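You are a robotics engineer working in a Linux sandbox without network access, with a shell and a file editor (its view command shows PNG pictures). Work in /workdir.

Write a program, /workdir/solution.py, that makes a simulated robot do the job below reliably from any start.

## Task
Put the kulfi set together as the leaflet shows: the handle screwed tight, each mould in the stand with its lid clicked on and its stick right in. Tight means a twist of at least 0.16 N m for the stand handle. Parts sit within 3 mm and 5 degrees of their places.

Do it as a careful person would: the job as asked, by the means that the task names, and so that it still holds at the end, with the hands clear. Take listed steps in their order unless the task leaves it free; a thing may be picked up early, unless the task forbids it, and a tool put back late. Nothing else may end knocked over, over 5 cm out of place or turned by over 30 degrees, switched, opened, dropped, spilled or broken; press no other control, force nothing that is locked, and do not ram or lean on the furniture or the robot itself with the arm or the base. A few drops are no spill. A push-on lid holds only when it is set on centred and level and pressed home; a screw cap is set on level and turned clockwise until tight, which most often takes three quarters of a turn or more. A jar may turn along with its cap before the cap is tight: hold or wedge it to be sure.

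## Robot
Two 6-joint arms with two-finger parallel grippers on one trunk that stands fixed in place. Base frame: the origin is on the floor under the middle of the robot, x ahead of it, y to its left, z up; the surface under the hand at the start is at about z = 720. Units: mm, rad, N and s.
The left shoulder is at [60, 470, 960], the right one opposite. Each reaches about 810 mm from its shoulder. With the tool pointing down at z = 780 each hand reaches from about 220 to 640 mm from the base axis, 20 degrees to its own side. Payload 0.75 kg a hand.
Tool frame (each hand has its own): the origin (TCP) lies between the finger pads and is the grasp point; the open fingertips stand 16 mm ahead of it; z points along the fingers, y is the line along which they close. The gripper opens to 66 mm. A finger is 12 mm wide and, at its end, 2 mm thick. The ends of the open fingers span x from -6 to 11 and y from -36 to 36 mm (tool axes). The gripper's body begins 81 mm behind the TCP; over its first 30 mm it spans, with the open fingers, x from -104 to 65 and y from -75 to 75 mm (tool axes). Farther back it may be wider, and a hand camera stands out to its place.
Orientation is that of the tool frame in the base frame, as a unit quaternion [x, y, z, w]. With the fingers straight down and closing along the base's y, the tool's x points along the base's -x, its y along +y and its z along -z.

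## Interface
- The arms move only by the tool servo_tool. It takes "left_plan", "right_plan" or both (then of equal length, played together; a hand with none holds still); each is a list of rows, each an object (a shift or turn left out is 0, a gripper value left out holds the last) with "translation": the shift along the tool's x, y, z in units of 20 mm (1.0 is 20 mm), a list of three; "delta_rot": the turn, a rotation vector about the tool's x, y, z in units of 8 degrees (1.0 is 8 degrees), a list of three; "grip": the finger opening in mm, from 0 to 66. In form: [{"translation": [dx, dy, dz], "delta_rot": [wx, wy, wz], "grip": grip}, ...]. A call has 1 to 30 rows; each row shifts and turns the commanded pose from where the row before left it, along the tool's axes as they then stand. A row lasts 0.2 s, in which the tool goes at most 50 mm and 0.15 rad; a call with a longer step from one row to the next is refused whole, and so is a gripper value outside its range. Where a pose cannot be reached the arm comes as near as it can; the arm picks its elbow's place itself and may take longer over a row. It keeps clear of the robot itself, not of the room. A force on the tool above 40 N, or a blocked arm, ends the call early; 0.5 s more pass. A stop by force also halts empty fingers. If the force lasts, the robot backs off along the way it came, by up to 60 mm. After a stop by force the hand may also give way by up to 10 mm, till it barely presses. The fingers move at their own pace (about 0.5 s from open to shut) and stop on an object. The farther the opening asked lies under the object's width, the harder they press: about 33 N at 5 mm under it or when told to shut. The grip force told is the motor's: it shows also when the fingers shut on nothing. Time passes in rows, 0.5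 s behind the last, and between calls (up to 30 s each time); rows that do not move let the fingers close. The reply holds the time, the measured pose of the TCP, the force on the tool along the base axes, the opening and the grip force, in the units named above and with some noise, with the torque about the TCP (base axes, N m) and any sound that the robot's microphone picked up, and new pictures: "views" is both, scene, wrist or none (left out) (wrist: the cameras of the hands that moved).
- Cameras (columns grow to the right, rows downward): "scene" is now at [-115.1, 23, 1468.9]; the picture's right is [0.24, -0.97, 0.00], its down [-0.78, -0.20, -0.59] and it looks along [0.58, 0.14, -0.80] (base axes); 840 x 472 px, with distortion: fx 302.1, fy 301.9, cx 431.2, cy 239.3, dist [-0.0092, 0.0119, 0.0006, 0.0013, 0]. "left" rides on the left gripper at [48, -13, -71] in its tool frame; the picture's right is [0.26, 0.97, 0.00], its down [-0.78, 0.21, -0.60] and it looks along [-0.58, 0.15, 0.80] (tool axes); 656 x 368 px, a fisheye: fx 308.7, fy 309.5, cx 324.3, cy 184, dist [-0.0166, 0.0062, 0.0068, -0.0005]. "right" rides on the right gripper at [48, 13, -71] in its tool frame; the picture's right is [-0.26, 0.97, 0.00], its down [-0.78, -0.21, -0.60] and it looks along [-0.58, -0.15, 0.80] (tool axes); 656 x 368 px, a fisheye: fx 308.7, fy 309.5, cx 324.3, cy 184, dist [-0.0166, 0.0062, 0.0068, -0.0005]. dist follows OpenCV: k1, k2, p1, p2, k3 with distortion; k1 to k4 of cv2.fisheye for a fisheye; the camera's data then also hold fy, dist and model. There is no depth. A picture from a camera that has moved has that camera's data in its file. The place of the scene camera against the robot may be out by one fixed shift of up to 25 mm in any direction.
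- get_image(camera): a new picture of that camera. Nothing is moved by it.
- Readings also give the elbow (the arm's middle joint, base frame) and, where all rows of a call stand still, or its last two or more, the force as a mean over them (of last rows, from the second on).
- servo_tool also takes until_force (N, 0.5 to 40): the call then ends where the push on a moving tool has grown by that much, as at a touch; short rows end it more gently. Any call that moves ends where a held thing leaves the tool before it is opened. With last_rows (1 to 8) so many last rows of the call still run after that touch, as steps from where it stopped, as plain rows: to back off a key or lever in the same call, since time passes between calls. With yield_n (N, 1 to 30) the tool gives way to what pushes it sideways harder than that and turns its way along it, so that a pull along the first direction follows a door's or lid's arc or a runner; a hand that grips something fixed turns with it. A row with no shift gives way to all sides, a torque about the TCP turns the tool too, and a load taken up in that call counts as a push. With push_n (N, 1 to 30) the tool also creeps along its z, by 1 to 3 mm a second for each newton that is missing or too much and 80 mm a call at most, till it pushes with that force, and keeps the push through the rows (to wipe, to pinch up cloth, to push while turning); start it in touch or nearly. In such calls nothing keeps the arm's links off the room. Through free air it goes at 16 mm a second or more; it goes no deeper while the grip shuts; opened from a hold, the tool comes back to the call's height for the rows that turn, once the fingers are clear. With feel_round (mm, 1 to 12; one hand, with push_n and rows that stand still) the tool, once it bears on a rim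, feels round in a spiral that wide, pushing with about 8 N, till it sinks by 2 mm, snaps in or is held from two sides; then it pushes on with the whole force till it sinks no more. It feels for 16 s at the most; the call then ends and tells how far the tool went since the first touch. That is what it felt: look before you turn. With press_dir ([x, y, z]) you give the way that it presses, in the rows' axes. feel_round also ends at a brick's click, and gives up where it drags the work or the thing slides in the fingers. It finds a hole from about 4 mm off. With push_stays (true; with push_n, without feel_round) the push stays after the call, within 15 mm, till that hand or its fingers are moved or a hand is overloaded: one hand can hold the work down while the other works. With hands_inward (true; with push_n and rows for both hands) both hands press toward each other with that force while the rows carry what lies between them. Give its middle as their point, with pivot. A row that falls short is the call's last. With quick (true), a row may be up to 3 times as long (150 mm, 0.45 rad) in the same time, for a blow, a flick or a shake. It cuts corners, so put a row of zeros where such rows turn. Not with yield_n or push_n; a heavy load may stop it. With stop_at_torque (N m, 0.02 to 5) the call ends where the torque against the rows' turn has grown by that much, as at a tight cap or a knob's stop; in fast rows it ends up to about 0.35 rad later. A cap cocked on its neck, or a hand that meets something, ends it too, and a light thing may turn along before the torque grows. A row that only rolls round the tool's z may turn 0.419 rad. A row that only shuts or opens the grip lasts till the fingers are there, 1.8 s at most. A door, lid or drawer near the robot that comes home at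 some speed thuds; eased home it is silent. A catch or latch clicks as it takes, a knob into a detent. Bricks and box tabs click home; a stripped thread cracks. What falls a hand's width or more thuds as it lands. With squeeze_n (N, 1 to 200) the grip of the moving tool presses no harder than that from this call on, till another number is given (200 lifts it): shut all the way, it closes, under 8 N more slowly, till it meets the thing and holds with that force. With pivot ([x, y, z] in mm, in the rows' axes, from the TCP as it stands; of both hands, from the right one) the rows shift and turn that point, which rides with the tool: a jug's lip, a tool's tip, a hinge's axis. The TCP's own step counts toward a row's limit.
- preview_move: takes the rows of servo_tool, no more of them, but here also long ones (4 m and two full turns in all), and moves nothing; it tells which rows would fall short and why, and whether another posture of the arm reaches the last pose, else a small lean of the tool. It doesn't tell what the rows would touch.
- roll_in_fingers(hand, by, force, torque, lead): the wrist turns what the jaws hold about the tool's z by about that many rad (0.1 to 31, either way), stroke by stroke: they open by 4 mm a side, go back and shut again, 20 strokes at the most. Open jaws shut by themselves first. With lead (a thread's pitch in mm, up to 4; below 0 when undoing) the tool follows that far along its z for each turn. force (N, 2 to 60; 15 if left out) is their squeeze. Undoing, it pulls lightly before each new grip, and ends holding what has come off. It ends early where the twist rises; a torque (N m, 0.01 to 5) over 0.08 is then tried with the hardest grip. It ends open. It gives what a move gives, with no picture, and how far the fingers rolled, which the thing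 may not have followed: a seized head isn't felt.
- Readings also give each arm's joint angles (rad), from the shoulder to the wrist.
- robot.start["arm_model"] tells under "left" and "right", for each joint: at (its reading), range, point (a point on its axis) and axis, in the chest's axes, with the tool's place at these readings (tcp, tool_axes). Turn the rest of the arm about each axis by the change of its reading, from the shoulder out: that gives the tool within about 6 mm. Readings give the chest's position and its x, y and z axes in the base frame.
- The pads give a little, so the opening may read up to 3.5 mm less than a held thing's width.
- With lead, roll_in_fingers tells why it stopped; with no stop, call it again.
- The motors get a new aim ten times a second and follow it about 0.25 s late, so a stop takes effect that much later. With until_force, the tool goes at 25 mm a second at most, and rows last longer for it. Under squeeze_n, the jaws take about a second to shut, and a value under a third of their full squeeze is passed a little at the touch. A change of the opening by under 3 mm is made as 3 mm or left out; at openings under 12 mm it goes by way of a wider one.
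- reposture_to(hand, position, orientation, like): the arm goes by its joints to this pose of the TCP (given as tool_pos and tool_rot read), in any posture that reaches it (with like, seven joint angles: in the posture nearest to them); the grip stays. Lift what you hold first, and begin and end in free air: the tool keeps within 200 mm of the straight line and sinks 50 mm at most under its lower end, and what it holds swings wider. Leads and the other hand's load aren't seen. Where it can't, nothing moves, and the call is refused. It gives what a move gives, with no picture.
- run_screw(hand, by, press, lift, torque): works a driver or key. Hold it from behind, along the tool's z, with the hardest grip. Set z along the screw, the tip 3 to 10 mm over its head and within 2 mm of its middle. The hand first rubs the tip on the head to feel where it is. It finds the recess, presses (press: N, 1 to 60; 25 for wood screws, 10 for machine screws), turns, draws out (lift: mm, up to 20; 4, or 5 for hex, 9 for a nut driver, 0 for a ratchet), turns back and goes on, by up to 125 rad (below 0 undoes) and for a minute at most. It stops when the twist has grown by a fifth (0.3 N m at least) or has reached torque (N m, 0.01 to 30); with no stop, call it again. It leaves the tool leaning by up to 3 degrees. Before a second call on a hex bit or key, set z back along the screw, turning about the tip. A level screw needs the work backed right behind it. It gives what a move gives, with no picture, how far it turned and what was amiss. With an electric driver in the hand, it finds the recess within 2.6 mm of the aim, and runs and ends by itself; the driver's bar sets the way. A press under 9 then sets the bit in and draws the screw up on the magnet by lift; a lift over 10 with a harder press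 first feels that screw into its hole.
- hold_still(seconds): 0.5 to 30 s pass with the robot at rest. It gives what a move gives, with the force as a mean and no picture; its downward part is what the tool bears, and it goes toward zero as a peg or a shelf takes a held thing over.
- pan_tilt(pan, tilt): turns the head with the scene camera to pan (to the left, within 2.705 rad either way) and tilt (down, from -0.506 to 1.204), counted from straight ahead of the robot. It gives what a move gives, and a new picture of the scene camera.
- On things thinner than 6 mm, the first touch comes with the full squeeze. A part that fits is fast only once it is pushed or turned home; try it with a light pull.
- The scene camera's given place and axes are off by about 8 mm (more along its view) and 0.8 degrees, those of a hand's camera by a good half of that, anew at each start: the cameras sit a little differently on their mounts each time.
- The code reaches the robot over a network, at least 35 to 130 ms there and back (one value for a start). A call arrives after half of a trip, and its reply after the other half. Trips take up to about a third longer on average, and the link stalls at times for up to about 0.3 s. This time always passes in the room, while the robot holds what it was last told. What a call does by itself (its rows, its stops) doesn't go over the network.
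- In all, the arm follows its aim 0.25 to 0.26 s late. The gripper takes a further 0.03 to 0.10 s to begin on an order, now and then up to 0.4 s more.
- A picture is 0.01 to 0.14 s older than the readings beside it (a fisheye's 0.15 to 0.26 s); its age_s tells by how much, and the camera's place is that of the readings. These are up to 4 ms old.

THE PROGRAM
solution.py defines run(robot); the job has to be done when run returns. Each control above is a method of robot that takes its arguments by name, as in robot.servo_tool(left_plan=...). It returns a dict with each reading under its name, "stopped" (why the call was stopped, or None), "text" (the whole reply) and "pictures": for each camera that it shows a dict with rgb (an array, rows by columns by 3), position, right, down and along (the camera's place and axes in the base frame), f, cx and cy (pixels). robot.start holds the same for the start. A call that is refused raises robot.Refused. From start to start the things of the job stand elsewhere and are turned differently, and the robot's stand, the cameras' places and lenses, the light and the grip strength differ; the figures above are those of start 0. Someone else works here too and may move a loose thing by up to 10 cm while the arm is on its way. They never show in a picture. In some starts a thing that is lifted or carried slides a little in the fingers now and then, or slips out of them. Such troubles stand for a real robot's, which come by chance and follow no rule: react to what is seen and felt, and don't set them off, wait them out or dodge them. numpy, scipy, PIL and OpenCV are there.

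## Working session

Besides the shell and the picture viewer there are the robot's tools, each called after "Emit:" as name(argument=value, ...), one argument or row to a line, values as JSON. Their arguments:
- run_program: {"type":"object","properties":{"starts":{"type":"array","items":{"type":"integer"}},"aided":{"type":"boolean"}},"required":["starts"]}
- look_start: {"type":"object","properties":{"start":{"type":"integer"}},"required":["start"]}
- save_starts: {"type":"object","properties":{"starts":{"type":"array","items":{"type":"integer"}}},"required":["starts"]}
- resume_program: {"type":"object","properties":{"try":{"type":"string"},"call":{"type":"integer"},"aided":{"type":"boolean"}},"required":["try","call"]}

Start 0 reads:
time: 0.0
left_tool_pos: [443.7, 352.1, 1004.9]
left_tool_rot: [0.001, 1.0, 0.004, -0.009]
left_force: [0.1, 0.0, 0.2]
left_moment: [-0.03, 0.01, 0.02]
left_gripper_width: 65.9
left_finger_force: 0.2
left_joint angles: [0.3, 0.166, 0.0, 1.545, -0.002, 1.452, 0.297]
left_elbow: [163.0, 437.8, 1245.9]
right_tool_pos: [343.4, -76.6, 996.1]
right_tool_rot: [-0.003, 1.0, -0.011, -0.008]
right_force: [-0.3, -0.3, -0.5]
right_moment: [0.04, 0.01, 0.03]
right_gripper_width: 65.9
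right_finger_force: 0.1
right_joint angles: [0.946, 0.473, 0.0, 1.11, 0.0, 1.583, 0.941]
right_elbow: [171.1, -316.0, 1199.9]
chest position: [-0.0, 0.1, 960.0]
chest axes: [[1.0, 0.0, 0.0], [0.0, 1.0, 0.0], [0.0, 0.0, 1.0]]
head pan, tilt: [0.246, 0.934]
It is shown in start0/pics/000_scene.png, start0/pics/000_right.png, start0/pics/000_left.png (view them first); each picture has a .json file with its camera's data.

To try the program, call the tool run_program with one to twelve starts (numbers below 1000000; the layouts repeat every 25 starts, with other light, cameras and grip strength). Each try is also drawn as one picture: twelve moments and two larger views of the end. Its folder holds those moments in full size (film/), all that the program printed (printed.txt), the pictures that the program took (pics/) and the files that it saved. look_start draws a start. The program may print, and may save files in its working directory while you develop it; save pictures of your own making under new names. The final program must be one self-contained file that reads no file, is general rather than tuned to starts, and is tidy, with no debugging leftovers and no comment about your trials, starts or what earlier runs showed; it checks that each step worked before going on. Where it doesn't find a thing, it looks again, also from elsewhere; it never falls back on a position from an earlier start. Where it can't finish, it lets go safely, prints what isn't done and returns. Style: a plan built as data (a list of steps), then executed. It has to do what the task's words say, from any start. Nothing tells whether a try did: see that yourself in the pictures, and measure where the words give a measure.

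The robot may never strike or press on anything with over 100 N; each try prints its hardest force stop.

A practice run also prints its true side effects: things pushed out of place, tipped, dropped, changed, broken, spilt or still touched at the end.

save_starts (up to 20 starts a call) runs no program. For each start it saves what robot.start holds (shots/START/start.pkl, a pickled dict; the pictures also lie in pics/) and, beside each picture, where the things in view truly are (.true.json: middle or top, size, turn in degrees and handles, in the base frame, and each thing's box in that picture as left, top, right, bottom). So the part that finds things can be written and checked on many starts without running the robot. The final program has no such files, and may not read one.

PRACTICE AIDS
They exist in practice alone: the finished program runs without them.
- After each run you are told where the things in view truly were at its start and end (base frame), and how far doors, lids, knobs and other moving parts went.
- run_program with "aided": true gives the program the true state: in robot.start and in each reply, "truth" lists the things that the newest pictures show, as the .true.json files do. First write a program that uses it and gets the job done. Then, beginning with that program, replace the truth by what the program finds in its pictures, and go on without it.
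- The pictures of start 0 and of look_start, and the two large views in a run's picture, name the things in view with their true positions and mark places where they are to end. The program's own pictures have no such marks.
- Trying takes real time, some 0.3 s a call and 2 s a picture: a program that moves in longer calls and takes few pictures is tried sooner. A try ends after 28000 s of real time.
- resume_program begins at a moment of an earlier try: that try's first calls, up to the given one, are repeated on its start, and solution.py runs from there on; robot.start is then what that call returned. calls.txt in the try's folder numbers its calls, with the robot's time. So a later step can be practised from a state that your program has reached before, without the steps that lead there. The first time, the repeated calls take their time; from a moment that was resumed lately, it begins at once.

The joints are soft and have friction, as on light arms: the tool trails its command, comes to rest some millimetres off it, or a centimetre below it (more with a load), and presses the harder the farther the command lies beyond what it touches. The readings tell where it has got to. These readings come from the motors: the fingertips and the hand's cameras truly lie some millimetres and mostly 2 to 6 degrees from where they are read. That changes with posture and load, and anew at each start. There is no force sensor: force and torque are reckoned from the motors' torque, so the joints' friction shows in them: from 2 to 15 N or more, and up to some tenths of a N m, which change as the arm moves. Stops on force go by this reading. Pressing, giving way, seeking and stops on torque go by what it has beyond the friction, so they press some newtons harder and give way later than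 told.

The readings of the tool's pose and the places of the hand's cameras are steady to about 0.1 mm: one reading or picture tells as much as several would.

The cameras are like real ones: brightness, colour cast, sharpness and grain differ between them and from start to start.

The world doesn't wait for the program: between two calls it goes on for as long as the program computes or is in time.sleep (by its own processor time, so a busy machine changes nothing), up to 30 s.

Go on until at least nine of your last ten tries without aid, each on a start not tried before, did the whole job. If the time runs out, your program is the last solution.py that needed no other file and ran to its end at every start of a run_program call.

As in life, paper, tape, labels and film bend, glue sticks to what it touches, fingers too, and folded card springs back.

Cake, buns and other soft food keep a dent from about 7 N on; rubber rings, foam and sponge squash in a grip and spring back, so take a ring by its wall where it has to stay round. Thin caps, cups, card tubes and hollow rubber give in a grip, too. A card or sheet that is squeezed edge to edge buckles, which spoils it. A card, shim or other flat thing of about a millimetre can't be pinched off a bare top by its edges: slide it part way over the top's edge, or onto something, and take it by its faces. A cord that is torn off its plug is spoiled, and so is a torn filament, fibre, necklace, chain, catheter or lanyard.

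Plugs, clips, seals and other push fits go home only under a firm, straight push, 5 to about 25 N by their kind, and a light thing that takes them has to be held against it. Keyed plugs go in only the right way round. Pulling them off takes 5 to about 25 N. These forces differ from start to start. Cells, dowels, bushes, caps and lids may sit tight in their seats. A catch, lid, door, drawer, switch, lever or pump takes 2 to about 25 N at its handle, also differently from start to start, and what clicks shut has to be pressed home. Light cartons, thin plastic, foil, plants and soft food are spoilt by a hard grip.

```bash
cd /workdir; ls -laR . | head -50; cat start0/pics/*.json; nproc; free -g; python3 -c "import cv2, scipy, numpy; print(cv2.__version__, scipy.__version__, numpy.__version__)"; pip list 2>/dev/null
```

```text
.:
total 16
drwxr-xr-x  4 agent agent 4096 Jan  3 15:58 .
drwxr-xr-x 22 root  root  4096 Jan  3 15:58 ..
drwxr-xr-x  2 agent agent 4096 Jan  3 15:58 pics
drwxr-xr-x  3 agent agent 4096 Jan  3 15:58 start0

./pics:
total 8
drwxr-xr-x 2 agent agent 4096 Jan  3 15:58 .
drwxr-xr-x 4 agent agent 4096 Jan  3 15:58 ..

./start0:
total 12
drwxr-xr-x 3 agent agent 4096 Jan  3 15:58 .
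drwxr-xr-x 4 agent agent 4096 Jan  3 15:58 ..
drwxr-xr-x 2 agent agent 4096 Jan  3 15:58 pics

./start0/pics:
total 1216
drwxr-xr-x 2 agent agent   4096 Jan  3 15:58 .
drwxr-xr-x 3 agent agent   4096 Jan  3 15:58 ..
-rw-r--r-- 1 agent agent    272 Jan  1  1970 000_left.json
-rw-r--r-- 1 agent agent 331724 Jan  1  1970 000_left.png
-rw-r--r-- 1 agent agent    271 Jan  1  1970 000_right.json
-rw-r--r-- 1 agent agent 365618 Jan  1  1970 000_right.png
-rw-r--r-- 1 agent agent    271 Jan  1  1970 000_scene.json
-rw-r--r-- 1 agent agent 520278 Jan  1  1970 000_scene.png
{"position": [398.0, 338.8, 1076.4], "right": [-0.2544, 0.967, 0.0131], "down": [0.7868, 0.1991, 0.5842], "along": [0.5624, 0.1589, -0.8115], "f": 308.7, "cx": 324.3, "cy": 184.0, "fy": 309.5, "dist": [-0.0166, 0.0062, 0.0068, -0.0005], "model": "fisheye", "age_s": 0.216}{"position": [296.4, -63.3, 1067.0], "right": [0.25, 0.968, -0.0237], "down": [0.7863, -0.1886, 0.5883], "along": [0.565, -0.1657, -0.8083], "f": 308.7, "cx": 324.3, "cy": 184.0, "fy": 309.5, "dist": [-0.0166, 0.0062, 0.0068, -0.0005], "model": "fisheye", "age_s": 0.163}{"position": [-115.1, 23.0, 1468.9], "right": [0.243, -0.97, 0.0], "down": [-0.7801, -0.1955, -0.5943], "along": [0.5765, 0.1444, -0.8042], "f": 302.1, "cx": 431.2, "cy": 239.3, "fy": 301.9, "dist": [-0.0092, 0.0119, 0.0006, 0.0013, 0], "model": "radial", "age_s": 0.047}2
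               total        used        free      shared  buff/cache   available
Mem:               3           0           3           0           0           3
Swap:              0           0           0
4.12.0 1.16.1 2.3.5
```

View /workdir/start0/pics/000_scene.png

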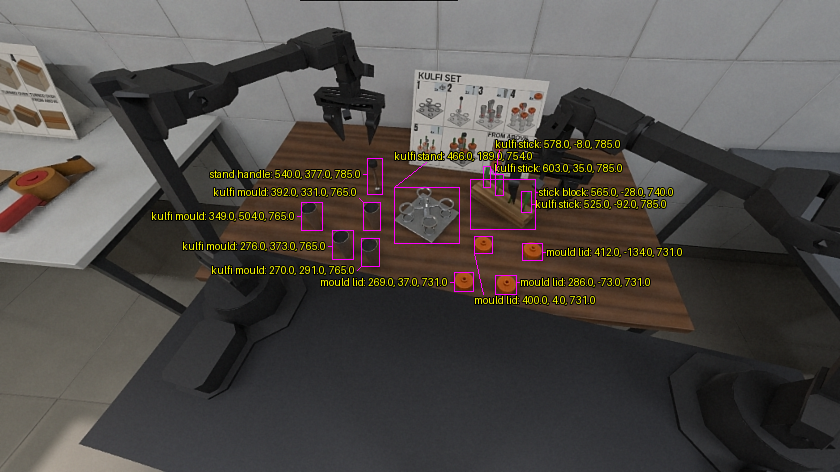

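View /workdir/start0/pics/000_right.png

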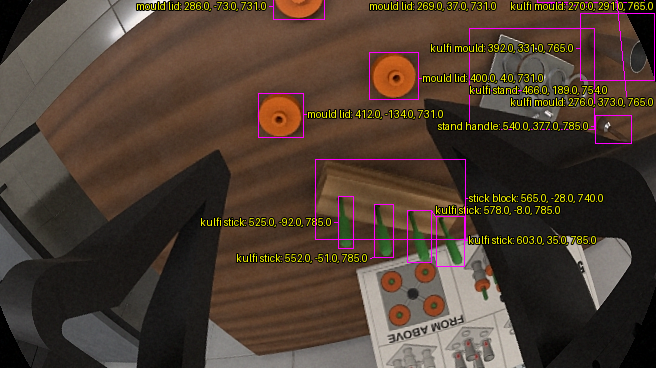

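View /workdir/start0/pics/000_left.png

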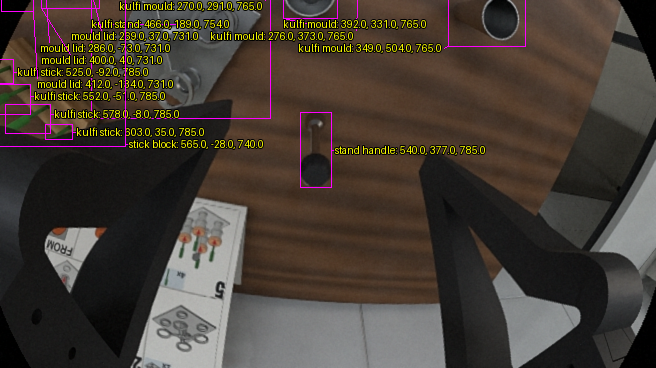

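Emit:
save_starts(
  starts=[0,1,2,3,4,5,6,7,8,9,10,11,12,13,14,15,16,17,18,19],
)

```text
shots/0: start.pkl, pics/000_scene.true.json, pics/000_right.true.json, pics/000_left.true.json
shots/1: start.pkl, pics/000_scene.true.json, pics/000_right.true.json, pics/000_left.true.json
shots/2: start.pkl, pics/000_scene.true.json, pics/000_right.true.json, pics/000_left.true.json
shots/3: start.pkl, pics/000_scene.true.json, pics/000_right.true.json, pics/000_left.true.json
shots/4: start.pkl, pics/000_scene.true.json, pics/000_right.true.json, pics/000_left.true.json
shots/5: start.pkl, pics/000_scene.true.json, pics/000_right.true.json, pics/000_left.true.json
shots/6: start.pkl, pics/000_scene.true.json, pics/000_right.true.json, pics/000_left.true.json
shots/7: start.pkl, pics/000_scene.true.json, pics/000_right.true.json, pics/000_left.true.json
shots/8: start.pkl, pics/000_scene.true.json, pics/000_right.true.json, pics/000_left.true.json
shots/9: start.pkl, pics/000_scene.true.json, pics/000_right.true.json, pics/000_left.true.json
shots/10: start.pkl, pics/000_scene.true.json, pics/000_right.true.json, pics/000_left.true.json
shots/11: start.pkl, pics/000_scene.true.json, pics/000_right.true.json, pics/000_left.true.json
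shots/12: start.pkl, pics/000_scene.true.json, pics/000_right.true.json, pics/000_left.true.json
shots/13: start.pkl, pics/000_scene.true.json, pics/000_right.true.json, pics/000_left.true.json
shots/14: start.pkl, pics/000_scene.true.json, pics/000_right.true.json, pics/000_left.true.json
shots/15: start.pkl, pics/000_scene.true.json, pics/000_right.true.json, pics/000_left.true.json
shots/16: start.pkl, pics/000_scene.true.json, pics/000_right.true.json, pics/000_left.true.json
shots/17: start.pkl, pics/000_scene.true.json, pics/000_right.true.json, pics/000_left.true.json
shots/18: start.pkl, pics/000_scene.true.json, pics/000_right.true.json, pics/000_left.true.json
shots/19: start.pkl, pics/000_scene.true.json, pics/000_right.true.json, pics/000_left.true.json
```

```bash
cd /workdir; ls -R shots/0; cat shots/0/pics/000_scene.true.json; python3 -c "
import pickle
d=pickle.load(open('shots/0/start.pkl','rb'))
for k,v in d.items():
    if k=='pictures':
        for c,p in v.items(): print(c,{a:(b if a!='rgb' else b.shape) for a,b in p.items()})
    else: print(k,repr(v))
"
```

```text
shots/0:
pics
start.pkl

shots/0/pics:
000_left.json
000_left.png
000_left.true.json
000_right.json
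000_right.png
000_right.true.json
000_scene.json
000_scene.png
000_scene.true.json
{"time_s": 0.0, "things": [{"name": "kulfi stand", "centre": [466.0, 189.0, 754.0], "size": [146.0, 146.0, 68.0], "yaw": -113.0, "tilt": 0, "foot_top_z": [720.0, 788.0], "box": [394, 187, 459, 243]}, {"name": "kulfi mould", "centre": [270.0, 291.0, 765.0], "size": [42.0, 42.0, 90.0], "yaw": 1.0, "tilt": 0, "foot_top_z": [720.0, 810.0], "box": [361, 238, 379, 266]}, {"name": "kulfi stick", "centre": [603.0, 35.0, 785.0], "size": [13.0, 13.0, 114.0], "yaw": -121.0, "tilt": 2, "foot_top_z": [728.0, 842.0], "box": [483, 166, 490, 187]}, {"name": "kulfi mould", "centre": [276.0, 373.0, 765.0], "size": [42.0, 42.0, 90.0], "yaw": 137.0, "tilt": 0, "foot_top_z": [720.0, 810.0], "box": [332, 230, 353, 259]}, {"name": "kulfi stick", "centre": [578.0, -8.0, 785.0], "size": [13.0, 13.0, 114.0], "yaw": -121.0, "tilt": 2, "foot_top_z": [728.0, 842.0], "box": [495, 174, 503, 195]}, {"name": "kulfi mould", "centre": [392.0, 331.0, 765.0], "size": [42.0, 42.0, 90.0], "yaw": -141.0, "tilt": 0, "foot_top_z": [720.0, 810.0], "box": [363, 202, 380, 230]}, {"name": "kulfi stick", "centre": [552.0, -51.0, 785.0], "size": [13.0, 13.0, 114.0], "yaw": -121.0, "tilt": 2, "foot_top_z": [728.0, 842.0]}, {"name": "kulfi mould", "centre": [349.0, 504.0, 765.0], "size": [42.0, 42.0, 90.0], "yaw": 122.0, "tilt": 0, "foot_top_z": [720.0, 810.0], "box": [301, 202, 322, 230]}, {"name": "kulfi stick", "centre": [525.0, -92.0, 785.0], "size": [13.0, 13.0, 114.0], "yaw": -121.0, "tilt": 2, "foot_top_z": [728.0, 842.0], "box": [521, 191, 531, 212]}, {"name": "mould lid", "centre": [269.0, 37.0, 731.0], "size": [49.0, 49.0, 22.0], "yaw": -55.0, "tilt": 0, "foot_top_z": [720.0, 742.0], "box": [454, 272, 473, 291]}, {"name": "mould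 lid", "centre": [286.0, -73.0, 731.0], "size": [49.0, 49.0, 22.0], "yaw": -88.0, "tilt": 0, "foot_top_z": [720.0, 742.0], "box": [495, 275, 516, 294]}, {"name": "mould lid", "centre": [400.0, 4.0, 731.0], "size": [49.0, 49.0, 22.0], "yaw": -97.0, "tilt": 0, "foot_top_z": [720.0, 742.0], "box": [474, 236, 492, 253]}, {"name": "mould lid", "centre": [412.0, -134.0, 731.0], "size": [49.0, 49.0, 22.0], "yaw": -80.0, "tilt": 0, "foot_top_z": [720.0, 742.0], "box": [522, 243, 542, 260]}, {"name": "stand handle", "centre": [540.0, 377.0, 785.0], "size": [28.0, 28.0, 129.0], "yaw": -69.0, "tilt": 0, "foot_top_z": [720.0, 849.0], "box": [367, 158, 382, 194]}, {"name": "stick block", "centre": [565.0, -28.0, 740.0], "size": [200.0, 60.0, 40.0], "yaw": -121.0, "tilt": 0, "foot_top_z": [720.0, 760.0], "box": [470, 179, 535, 229]}]}stopped None
text 'time: 0.0\nleft_tool_pos: [443.7, 352.1, 1004.9]\nleft_tool_rot: [0.001, 1.0, 0.004, -0.009]\nleft_force: [0.1, 0.0, 0.2]\nleft_moment: [-0.03, 0.01, 0.02]\nleft_gripper_width: 65.9\nleft_finger_force: 0.2\nleft_joint angles: [0.3, 0.166, 0.0, 1.545, -0.002, 1.452, 0.297]\nleft_elbow: [163.0, 437.8, 1245.9]\nright_tool_pos: [343.4, -76.6, 996.1]\nright_tool_rot: [-0.003, 1.0, -0.011, -0.008]\nright_force: [-0.3, -0.3, -0.5]\nright_moment: [0.04, 0.01, 0.03]\nright_gripper_width: 65.9\nright_finger_force: 0.1\nright_joint angles: [0.946, 0.473, 0.0, 1.11, 0.0, 1.583, 0.941]\nright_elbow: [171.1, -316.0, 1199.9]\nchest position: [-0.0, 0.1, 960.0]\nchest axes: [[1.0, 0.0, 0.0], [0.0, 1.0, 0.0], [0.0, 0.0, 1.0]]\nhead pan, tilt: [0.246, 0.934]'
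time 0.0
left_tool_pos [443.7, 352.1, 1004.9]
left_tool_rot [0.001, 1.0, 0.004, -0.009]
left_force [0.1, 0.0, 0.2]
left_moment [-0.03, 0.01, 0.02]
left_gripper_width 65.9
left_finger_force 0.2
left_joint angles [0.3, 0.166, 0.0, 1.545, -0.002, 1.452, 0.297]
left_elbow [163.0, 437.8, 1245.9]
right_tool_pos [343.4, -76.6, 996.1]
right_tool_rot [-0.003, 1.0, -0.011, -0.008]
right_force [-0.3, -0.3, -0.5]
right_moment [0.04, 0.01, 0.03]
right_gripper_width 65.9
right_finger_force 0.1
right_joint angles [0.946, 0.473, 0.0, 1.11, 0.0, 1.583, 0.941]
right_elbow [171.1, -316.0, 1199.9]
chest position [-0.0, 0.1, 960.0]
chest axes [[1.0, 0.0, 0.0], [0.0, 1.0, 0.0], [0.0, 0.0, 1.0]]
head pan, tilt [0.246, 0.934]
scene {'position': array([-115.1,   23. , 1468.9]), 'right': array([ 0.243, -0.97 ,  0.   ]), 'down': array([-0.7801, -0.1955, -0.5943]), 'along': array([ 0.5765,  0.1444, -0.8042]), 'f': 302.1, 'cx': 431.2, 'cy': 239.3, 'fy': 301.9, 'dist': array([-0.0092,  0.0119,  0.0006,  0.0013,  0.    ]), 'model': 'radial', 'age_s': 0.047, 'rgb': (472, 840, 3)}
right {'position': array([ 296.4,  -63.3, 1067. ]), 'right': array([ 0.25  ,  0.968 , -0.0237]), 'down': array([ 0.7863, -0.1886,  0.5883]), 'along': array([ 0.565 , -0.1657, -0.8083]), 'f': 308.7, 'cx': 324.3, 'cy': 184.0, 'fy': 309.5, 'dist': array([-0.0166,  0.0062,  0.0068, -0.0005]), 'model': 'fisheye', 'age_s': 0.163, 'rgb': (368, 656, 3)}
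left {'position': array([ 398. ,  338.8, 1076.4]), 'right': array([-0.2544,  0.967 ,  0.0131]), 'down': array([0.7868, 0.1991, 0.5842]), 'along': array([ 0.5624,  0.1589, -0.8115]), 'f': 308.7, 'cx': 324.3, 'cy': 184.0, 'fy': 309.5, 'dist': array([-0.0166,  0.0062,  0.0068, -0.0005]), 'model': 'fisheye', 'age_s': 0.216, 'rgb': (368, 656, 3)}
arm_model {'left': {'at': [0.2995, 0.16581, 0.0, 1.54374, -0.00244, 1.45229, 0.29723], 'range': [[-3.05433, 3.05433], [-1.81514, 1.22173], [0.0, 0.0], [0.03491, 3.10669], [-3.05433, 3.05433], [-1.8326, 2.19911], [-3.05433, 3.05433]], 'point': [[60.0, 470.0, -48.1], [60.0, 470.0, 0.0], [60.0, 470.0, 0.0], [163.4, 438.1, 286.1], [352.7, 379.6, 258.4], [447.3, 350.4, 244.6], [445.4, 351.2, 139.8]], 'axis': [[0.0, 0.0, -1.0], [0.2951, 0.9555, 0.0], [0.0, 0.0, 0.0], [0.2951, 0.9555, 0.0], [-0.9463, 0.2923, 0.1383], [0.2955, 0.9554, 0.0025], [0.0186, -0.0083, 0.9998]], 'slides': [False, False, False, False, False, False, False], 'tcp': [443.7, 352.0, 44.9], 'tool_axes': [[-0.9998, 0.0018, 0.0178], [0.0019, 1.0, 0.0083], [-0.0178, 0.0083, -0.9998]]}, 'right': {'at': [0.94632, 0.47368, 0.0, 1.11038, 0.00087, 1.58354, 0.94003], 'range': [[-3.05433, 3.05433], [-1.81514, 1.22173], [0.0, 0.0], [0.03491, 3.10669], [-3.05433, 3.05433], [-1.8326, 2.19911], [-3.05433, 3.05433]], 'point': [[60.0, -470.0, -48.0], [60.0, -470.0, 0.0], [60.0, -470.0, 0.0], [171.0, -316.0, 239.8], [287.9, -153.7, 237.2], [346.4, -72.6, 235.8], [344.7, -74.8, 131.1]], 'axis': [[0.0, 0.0, 1.0], [-0.8113, 0.5846, 0.0], [0.0, 0.0, 0.0], [-0.8113, 0.5846, 0.0], [0.5846, 0.8112, -0.0133], [-0.8113, 0.5846, 0.0009], [-0.0159, -0.0206, -0.9997]], 'slides': [False, False, False, False, False, False, False], 'tcp': [343.3, -76.7, 36.1], 'tool_axes': [[-0.9999, -0.0055, 0.0152], [-0.0058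, 0.9998, -0.0205], [-0.0151, -0.0206, -0.9997]]}}
```

```bash
cd /workdir; mkdir -p v; python3 -c "
import cv2, numpy as np
ims=[cv2.imread(f'shots/{i}/pics/000_scene.png')[30:400,150:750] for i in range(12)]
rows=[np.hstack(ims[i:i+3]) for i in range(0,12,3)]
cv2.imwrite('v/a.png',np.vstack(rows))
im=cv2.imread('shots/0/pics/000_scene.png')[60:310,290:570]
cv2.imwrite('v/b.png',cv2.resize(im,None,fx=5,fy=5,interpolation=cv2.INTER_CUBIC))
"
python3 - <<'E'
import json
for i in range(20):
    t=json.load(open(f'/workdir/shots/{i}/pics/000_scene.true.json'))['things']
    print(i)
    by={}
    for x in t: by.setdefault(x['name'],[]).append(x)
    for n,l in by.items():
        print('   ',n,l[0]['size'],l[0]['foot_top_z'],[(int(x['centre'][0]),int(x['centre'][1]))+((int(x['yaw']),) if n in('kulfi stand','stick block') else ()) for x in l])
E
```

```text
0
    kulfi stand [146.0, 146.0, 68.0] [720.0, 788.0] [(466, 189, -113)]
    kulfi mould [42.0, 42.0, 90.0] [720.0, 810.0] [(270, 291), (276, 373), (392, 331), (349, 504)]
    kulfi stick [13.0, 13.0, 114.0] [728.0, 842.0] [(603, 35), (578, -8), (552, -51), (525, -92)]
    mould lid [49.0, 49.0, 22.0] [720.0, 742.0] [(269, 37), (286, -73), (400, 4), (412, -134)]
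    stand handle [28.0, 28.0, 129.0] [720.0, 849.0] [(540, 377)]
    stick block [200.0, 60.0, 40.0] [720.0, 760.0] [(565, -28, -121)]
1
    kulfi stand [146.0, 146.0, 68.0] [720.0, 788.0] [(402, 41, -175)]
    kulfi mould [42.0, 42.0, 90.0] [720.0, 810.0] [(354, 186), (315, 305), (431, 241), (376, 416)]
    kulfi stick [13.0, 13.0, 114.0] [728.0, 842.0] [(561, -151), (543, -197), (525, -244), (506, -289)]
    mould lid [49.0, 49.0, 22.0] [720.0, 742.0] [(256, -12), (279, -214), (313, -126), (401, -116)]
    stand handle [28.0, 28.0, 129.0] [720.0, 849.0] [(503, 202)]
    stick block [200.0, 60.0, 40.0] [720.0, 760.0] [(535, -219, -111)]
2
    kulfi stand [146.0, 146.0, 68.0] [720.0, 788.0] [(489, -39, 45)]
    kulfi mould [42.0, 42.0, 90.0] [720.0, 810.0] [(306, 56), (401, 279), (357, 114), (505, 214)]
    kulfi stick [13.0, 13.0, 114.0] [728.0, 842.0] [(506, -232), (518, -280), (530, -329), (539, -377)]
    mould lid [49.0, 49.0, 22.0] [720.0, 742.0] [(292, -109), (259, -195), (361, -182), (344, -273)]
    stand handle [28.0, 28.0, 129.0] [720.0, 849.0] [(551, 118)]
    stick block [200.0, 60.0, 40.0] [720.0, 760.0] [(523, -303, -76)]
3
    kulfi stand [146.0, 146.0, 68.0] [720.0, 788.0] [(488, -33, -125)]
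    kulfi mould [42.0, 42.0, 90.0] [720.0, 810.0] [(451, 236), (524, 329), (443, 118), (614, 177)]
    kulfi stick [13.0, 13.0, 114.0] [728.0, 842.0] [(614, -193), (614, -243), (615, -293), (613, -342)]
    mould lid [49.0, 49.0, 22.0] [720.0, 742.0] [(289, -108), (311, -251), (362, -162), (447, -281)]
    stand handle [28.0, 28.0, 129.0] [720.0, 849.0] [(688, 38)]
    stick block [200.0, 60.0, 40.0] [720.0, 760.0] [(614, -267, -89)]
    leaflet [420.0, 193.0, 265.0] [720.0, 985.0] [(843, -178)]
4
    kulfi stand [146.0, 146.0, 68.0] [720.0, 788.0] [(482, -86, -14)]
    kulfi mould [42.0, 42.0, 90.0] [720.0, 810.0] [(339, 42), (385, 113), (508, 40), (566, 137)]
    kulfi stick [13.0, 13.0, 114.0] [728.0, 842.0] [(456, -327), (474, -373), (491, -420), (507, -467)]
    mould lid [49.0, 49.0, 22.0] [720.0, 742.0] [(279, -137), (295, -302), (460, -232), (379, -285)]
    stand handle [28.0, 28.0, 129.0] [720.0, 849.0] [(603, 37)]
    stick block [200.0, 60.0, 40.0] [720.0, 760.0] [(482, -396, -69)]
    leaflet [420.0, 193.0, 265.0] [720.0, 985.0] [(738, -110)]
5
    kulfi stand [146.0, 146.0, 68.0] [720.0, 788.0] [(480, -99, 149)]
    kulfi mould [42.0, 42.0, 90.0] [720.0, 810.0] [(328, -9), (350, 145), (509, 68), (452, 163)]
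    kulfi stick [13.0, 13.0, 114.0] [728.0, 842.0] [(636, -157), (629, -206), (621, -255), (612, -303)]
    mould lid [49.0, 49.0, 22.0] [720.0, 742.0] [(314, -198), (297, -321), (378, -247), (460, -351)]
    stand handle [28.0, 28.0, 129.0] [720.0, 849.0] [(544, 146)]
    stick block [200.0, 60.0, 40.0] [720.0, 760.0] [(625, -229, -99)]
6
    kulfi stand [146.0, 146.0, 68.0] [720.0, 788.0] [(509, 46, 3)]
    kulfi mould [42.0, 42.0, 90.0] [720.0, 810.0] [(371, 112), (392, 383), (447, 263), (500, 369)]
    kulfi stick [13.0, 13.0, 114.0] [728.0, 842.0] [(490, -128), (505, -176), (519, -224), (531, -271)]
    mould lid [49.0, 49.0, 22.0] [720.0, 742.0] [(312, 28), (244, -125), (365, -72), (368, -154)]
    stand handle [28.0, 28.0, 129.0] [720.0, 849.0] [(522, 286)]
    stick block [200.0, 60.0, 40.0] [720.0, 760.0] [(511, -199, -73)]
7
    kulfi stand [146.0, 146.0, 68.0] [720.0, 788.0] [(457, -30, -77)]
    kulfi mould [42.0, 42.0, 90.0] [720.0, 810.0] [(414, 156), (344, 168), (582, 155), (393, 283)]
    kulfi stick [13.0, 13.0, 114.0] [728.0, 842.0] [(604, -166), (597, -215), (590, -265), (582, -313)]
    mould lid [49.0, 49.0, 22.0] [720.0, 742.0] [(341, -164), (343, -276), (435, -213), (500, -301)]
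    stand handle [28.0, 28.0, 129.0] [720.0, 849.0] [(590, 32)]
    stick block [200.0, 60.0, 40.0] [720.0, 760.0] [(593, -239, -98)]
    leaflet [420.0, 193.0, 265.0] [720.0, 985.0] [(776, -96)]
8
    kulfi stand [146.0, 146.0, 68.0] [720.0, 788.0] [(451, 64, -119)]
    kulfi mould [42.0, 42.0, 90.0] [720.0, 810.0] [(391, 223), (385, 317), (559, 193), (460, 215)]
    kulfi stick [13.0, 13.0, 114.0] [728.0, 842.0] [(589, -80), (585, -130), (580, -180), (574, -228)]
    mould lid [49.0, 49.0, 22.0] [720.0, 742.0] [(313, -77), (289, -191), (433, -82), (389, -223)]
    stand handle [28.0, 28.0, 129.0] [720.0, 849.0] [(630, 215)]
    stick block [200.0, 60.0, 40.0] [720.0, 760.0] [(582, -153, -95)]
9
    kulfi stand [146.0, 146.0, 68.0] [720.0, 788.0] [(454, -2, 69)]
    kulfi mould [42.0, 42.0, 90.0] [720.0, 810.0] [(302, 48), (316, 309), (317, 168), (508, 326)]
    kulfi stick [13.0, 13.0, 114.0] [728.0, 842.0] [(604, -204), (594, -253), (583, -302), (571, -349)]
    mould lid [49.0, 49.0, 22.0] [720.0, 742.0] [(302, -81), (255, -192), (421, -146), (361, -297)]
    stand handle [28.0, 28.0, 129.0] [720.0, 849.0] [(508, 188)]
    stick block [200.0, 60.0, 40.0] [720.0, 760.0] [(588, -276, -102)]
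10
    kulfi stand [146.0, 146.0, 68.0] [720.0, 788.0] [(487, -19, -11)]
    kulfi mould [42.0, 42.0, 90.0] [720.0, 810.0] [(310, 49), (408, 252), (464, 107), (484, 171)]
    kulfi stick [13.0, 13.0, 114.0] [728.0, 842.0] [(605, -247), (612, -297), (619, -346), (624, -395)]
    mould lid [49.0, 49.0, 22.0] [720.0, 742.0] [(336, -202), (339, -299), (414, -186), (431, -280)]
    stand handle [28.0, 28.0, 129.0] [720.0, 849.0] [(653, 81)]
    stick block [200.0, 60.0, 40.0] [720.0, 760.0] [(615, -320, -82)]
    leaflet [420.0, 193.0, 265.0] [720.0, 985.0] [(801, -197)]
11
    kulfi stand [146.0, 146.0, 68.0] [720.0, 788.0] [(427, 50, -16)]
    kulfi mould [42.0, 42.0, 90.0] [720.0, 810.0] [(297, 171), (409, 226), (593, 119), (496, 313)]
    kulfi stick [13.0, 13.0, 114.0] [728.0, 842.0] [(690, -51), (687, -101), (684, -151), (679, -200)]
    mould lid [49.0, 49.0, 22.0] [720.0, 742.0] [(356, -162), (417, -255), (427, -121), (511, -250)]
    stand handle [28.0, 28.0, 129.0] [720.0, 849.0] [(551, 196)]
    stick block [200.0, 60.0, 40.0] [720.0, 760.0] [(685, -125, -93)]
12
    kulfi stand [146.0, 146.0, 68.0] [720.0, 788.0] [(481, 12, -42)]
    kulfi mould [42.0, 42.0, 90.0] [720.0, 810.0] [(309, 133), (358, 239), (576, 225), (499, 340)]
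    kulfi stick [13.0, 13.0, 114.0] [728.0, 842.0] [(692, -137), (693, -187), (693, -237), (691, -286)]
    mould lid [49.0, 49.0, 22.0] [720.0, 742.0] [(317, -31), (381, -201), (551, -143), (481, -225)]
    stand handle [28.0, 28.0, 129.0] [720.0, 849.0] [(483, 263)]
13
    kulfi stand [146.0, 146.0, 68.0] [720.0, 788.0] [(511, -18, -149)]
    kulfi mould [42.0, 42.0, 90.0] [720.0, 810.0] [(292, 57), (309, 370), (491, 177), (415, 131)]
    kulfi stick [13.0, 13.0, 114.0] [728.0, 842.0] [(522, -212), (528, -262), (535, -311), (540, -360)]
    mould lid [49.0, 49.0, 22.0] [720.0, 742.0] [(338, -110), (313, -184), (418, -166), (403, -254)]
    stand handle [28.0, 28.0, 129.0] [720.0, 849.0] [(566, 209)]
    stick block [200.0, 60.0, 40.0] [720.0, 760.0] [(531, -285, -82)]
14
    kulfi stand [146.0, 146.0, 68.0] [720.0, 788.0] [(459, 73, 154)]
    kulfi mould [42.0, 42.0, 90.0] [720.0, 810.0] [(314, 286), (343, 402), (306, 172), (472, 292)]
    kulfi stick [13.0, 13.0, 114.0] [728.0, 842.0] [(506, -83), (512, -133), (518, -182), (522, -231)]
    mould lid [49.0, 49.0, 22.0] [720.0, 742.0] [(303, -56), (260, -153), (423, -78), (366, -176)]
    stand handle [28.0, 28.0, 129.0] [720.0, 849.0] [(557, 250)]
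    stick block [200.0, 60.0, 40.0] [720.0, 760.0] [(515, -156, -83)]
    leaflet [420.0, 193.0, 265.0] [720.0, 985.0] [(716, 43)]
15
    kulfi stand [146.0, 146.0, 68.0] [720.0, 788.0] [(465, -92, -80)]
    kulfi mould [42.0, 42.0, 90.0] [720.0, 810.0] [(304, -31), (403, 66), (579, 32), (577, 187)]
    kulfi stick [13.0, 13.0, 114.0] [728.0, 842.0] [(543, -269), (555, -318), (566, -367), (576, -415)]
    mould lid [49.0, 49.0, 22.0] [720.0, 742.0] [(277, -183), (302, -318), (457, -224), (392, -349)]
    stand handle [28.0, 28.0, 129.0] [720.0, 849.0] [(445, 129)]
    stick block [200.0, 60.0, 40.0] [720.0, 760.0] [(560, -341, -76)]
16
    kulfi stand [146.0, 146.0, 68.0] [720.0, 788.0] [(357, -123, -29)]
    kulfi mould [42.0, 42.0, 90.0] [720.0, 810.0] [(312, 159), (390, 250), (420, 119), (477, 238)]
    kulfi stick [13.0, 13.0, 114.0] [728.0, 842.0] [(540, -320), (504, -354), (468, -389), (431, -422)]
    mould lid [49.0, 49.0, 22.0] [720.0, 742.0] [(276, -271), (252, -362), (352, -286), (327, -367)]
    stand handle [28.0, 28.0, 129.0] [720.0, 849.0] [(576, 33)]
    stick block [200.0, 60.0, 40.0] [720.0, 760.0] [(487, -371, -136)]
    leaflet [420.0, 193.0, 265.0] [720.0, 985.0] [(716, -257)]
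17
    kulfi stand [146.0, 146.0, 68.0] [720.0, 788.0] [(489, 58, 101)]
    kulfi mould [42.0, 42.0, 90.0] [720.0, 810.0] [(371, 225), (575, 363), (467, 202), (676, 186)]
    kulfi stick [13.0, 13.0, 114.0] [728.0, 842.0] [(623, -138), (594, -179), (565, -220), (536, -258)]
    mould lid [49.0, 49.0, 22.0] [720.0, 742.0] [(342, -151), (316, -290), (445, -162), (445, -242)]
    stand handle [28.0, 28.0, 129.0] [720.0, 849.0] [(628, 75)]
18
    kulfi stand [146.0, 146.0, 68.0] [720.0, 788.0] [(573, 94, -159)]
    kulfi mould [42.0, 42.0, 90.0] [720.0, 810.0] [(421, 83), (423, 399), (364, 189), (421, 271)]
    kulfi stick [13.0, 13.0, 114.0] [728.0, 842.0] [(636, -50), (644, -99), (652, -149), (657, -197)]
    mould lid [49.0, 49.0, 22.0] [720.0, 742.0] [(400, -115), (426, -196), (402, 4), (516, -118)]
    stand handle [28.0, 28.0, 129.0] [720.0, 849.0] [(613, 291)]
    stick block [200.0, 60.0, 40.0] [720.0, 760.0] [(647, -123, -81)]
19
    kulfi stand [146.0, 146.0, 68.0] [720.0, 788.0] [(589, 35, 130)]
    kulfi mould [42.0, 42.0, 90.0] [720.0, 810.0] [(418, 38), (404, 305), (562, 210), (430, 214)]
    kulfi stick [13.0, 13.0, 114.0] [728.0, 842.0] [(570, -135), (565, -184), (559, -234), (552, -282)]
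    mould lid [49.0, 49.0, 22.0] [720.0, 742.0] [(385, -63), (370, -147), (466, -132), (426, -235)]
    stand handle [28.0, 28.0, 129.0] [720.0, 849.0] [(497, 240)]
    stick block [200.0, 60.0, 40.0] [720.0, 760.0] [(562, -208, -96)]
```

View /workdir/v/a.png

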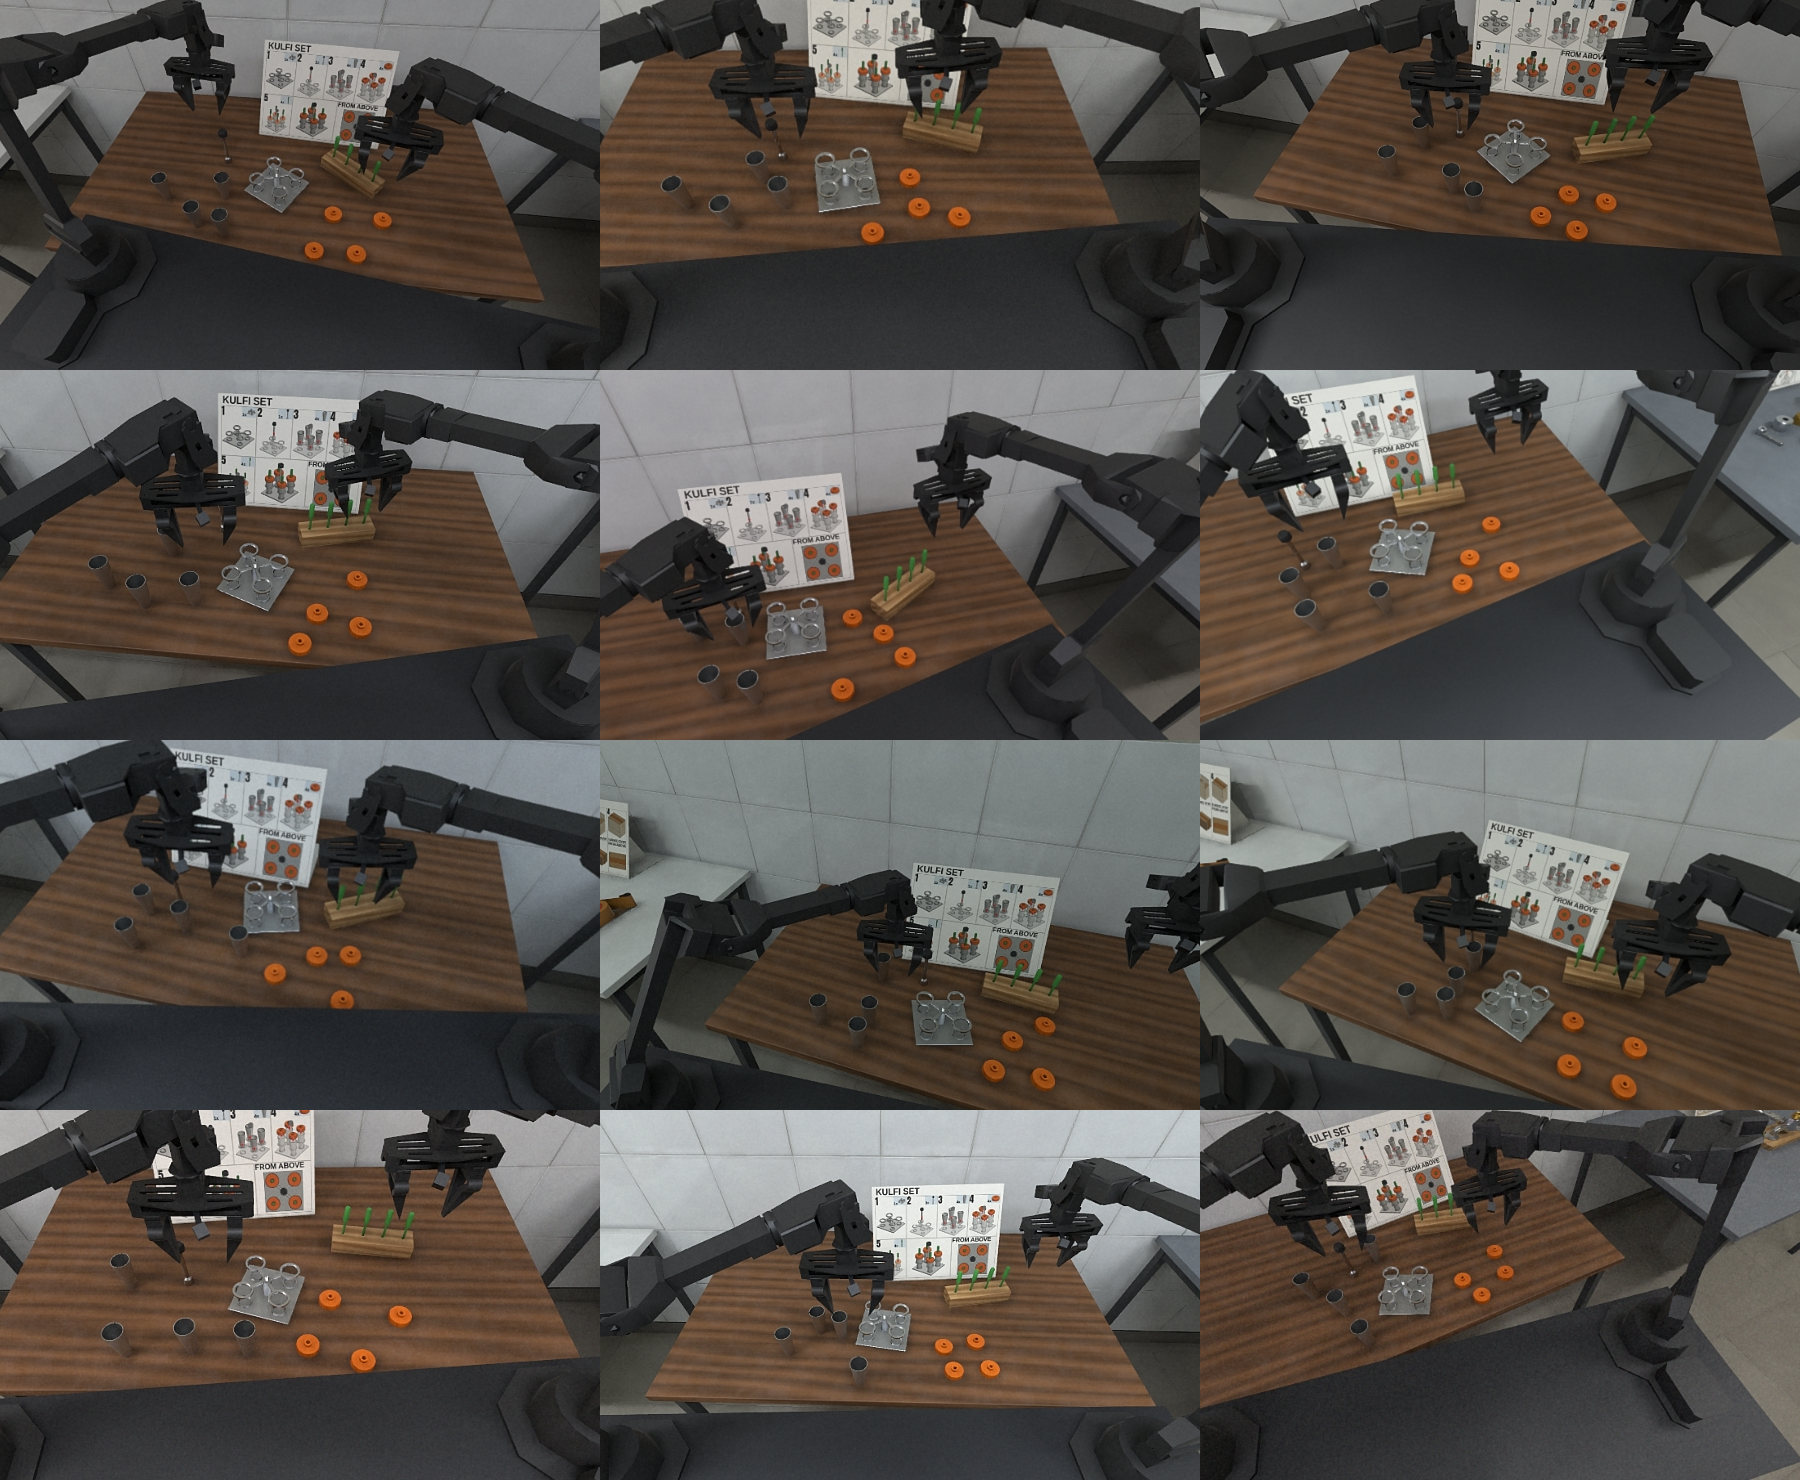

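View /workdir/v/b.png

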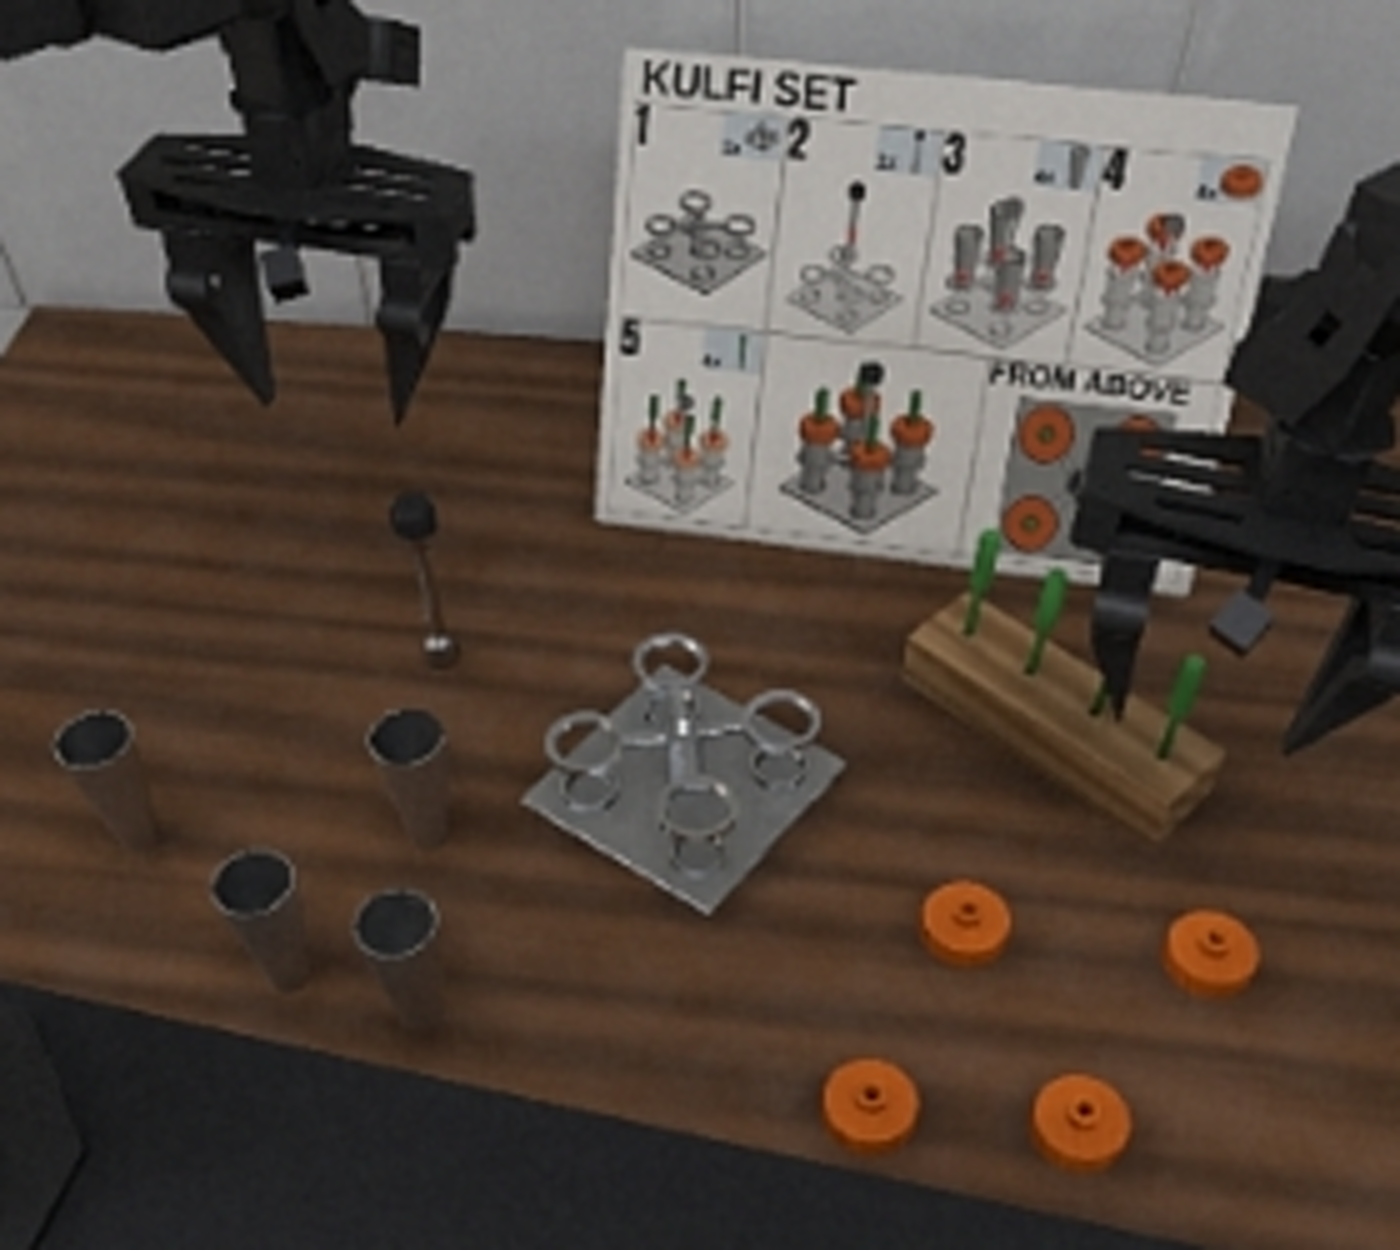

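```bash
cd /workdir
cat > solution.py <<'E'
import numpy as np, pickle
from scipy.spatial.transform import Rotation as Rot
DOWN=np.diag([-1.,1,-1])
def run(robot):
    log=[]
    s=robot.start
    print([k for k in dir(robot) if not k.startswith('_')])
    def pose(r,h): return np.array(r[h+'_tool_pos']),Rot.from_quat(r[h+'_tool_rot']).as_matrix()
    cmd={h:pose(s,h) for h in('left','right')}
    def move(h,p,R,views='none',step=30,grip=None):
        p0,R0=cmd[h]; p=np.array(p,float)
        rv=Rot.from_matrix(R0.T@R).as_rotvec()
        n=int(max(1,np.ceil(np.linalg.norm(p-p0)/step),np.ceil(np.linalg.norm(rv)/0.12)))
        rows=[];Rc=R0
        for i in range(n):
            rows.append(dict(translation=list(Rc.T@(p-p0)/n/20),delta_rot=list(rv/n/np.radians(8))))
            Rc=Rc@Rot.from_rotvec(rv/n).as_matrix()
        if grip is not None: rows[0]['grip']=grip
        r=robot.servo_tool(**{h+'_plan':rows+[{}],'views':views})
        cmd[h]=(p,R)
        pm,Rm=pose(r,h)
        print(h,r['time'],'cmd',p.round(1),'err',(pm-p).round(1),np.degrees(Rot.from_matrix(Rm@R.T).as_rotvec()).round(2),r[h+'_force'],r['stopped'])
        log.append(r)
        return r
    rz=lambda a:Rot.from_euler('z',a,degrees=True).as_matrix()
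    ry=lambda a:Rot.from_euler('y',a,degrees=True).as_matrix()
    r=move('right',[380,-250,1000],DOWN)
    print(r['text'])
    r=move('left',[466,189,950],DOWN,'wrist')
    print(r['text']); print(r.keys()); print(r.get('truth'))
    for i in range(3): move('left',[466,189,950],DOWN)
    for i in range(6): move('left',[466+i+1,189,950],DOWN)
    for i in range(6): move('left',[472-i-1,189,950],DOWN)
    for i in range(6): move('left',[466,189+i+1,950],DOWN)
    for i in range(6): move('left',[466,195-i-1,950],DOWN)
    move('left',[440,189,860],DOWN,'wrist')
    move('left',[430,189,830],DOWN,'wrist')
    move('left',[380,189,850],ry(-25)@DOWN,'wrist')
    move('left',[450,300,900],DOWN)
    move('left',[530,377,890],DOWN,'wrist')
    move('left',[380,331,850],DOWN,'wrist')
    move('left',[380,400,1000],DOWN,'wrist')
    move('right',[400,4,950],DOWN)
    move('right',[390,4,790],DOWN,'wrist')
    move('right',[390,4,900],DOWN)
    move('right',[500,-30,880],DOWN,'wrist')
    move('right',[450,-30,860],ry(-25)@DOWN,'wrist')
    move('right',[550,-100,980],ry(-35)@DOWN,'wrist')
    move('right',[380,-250,1000],DOWN,'both')
    r=robot.get_image(camera='left'); print(r.keys(), r['text'])
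    pickle.dump(log,open('log.pkl','wb'))
E
```

```text
(no output)
```

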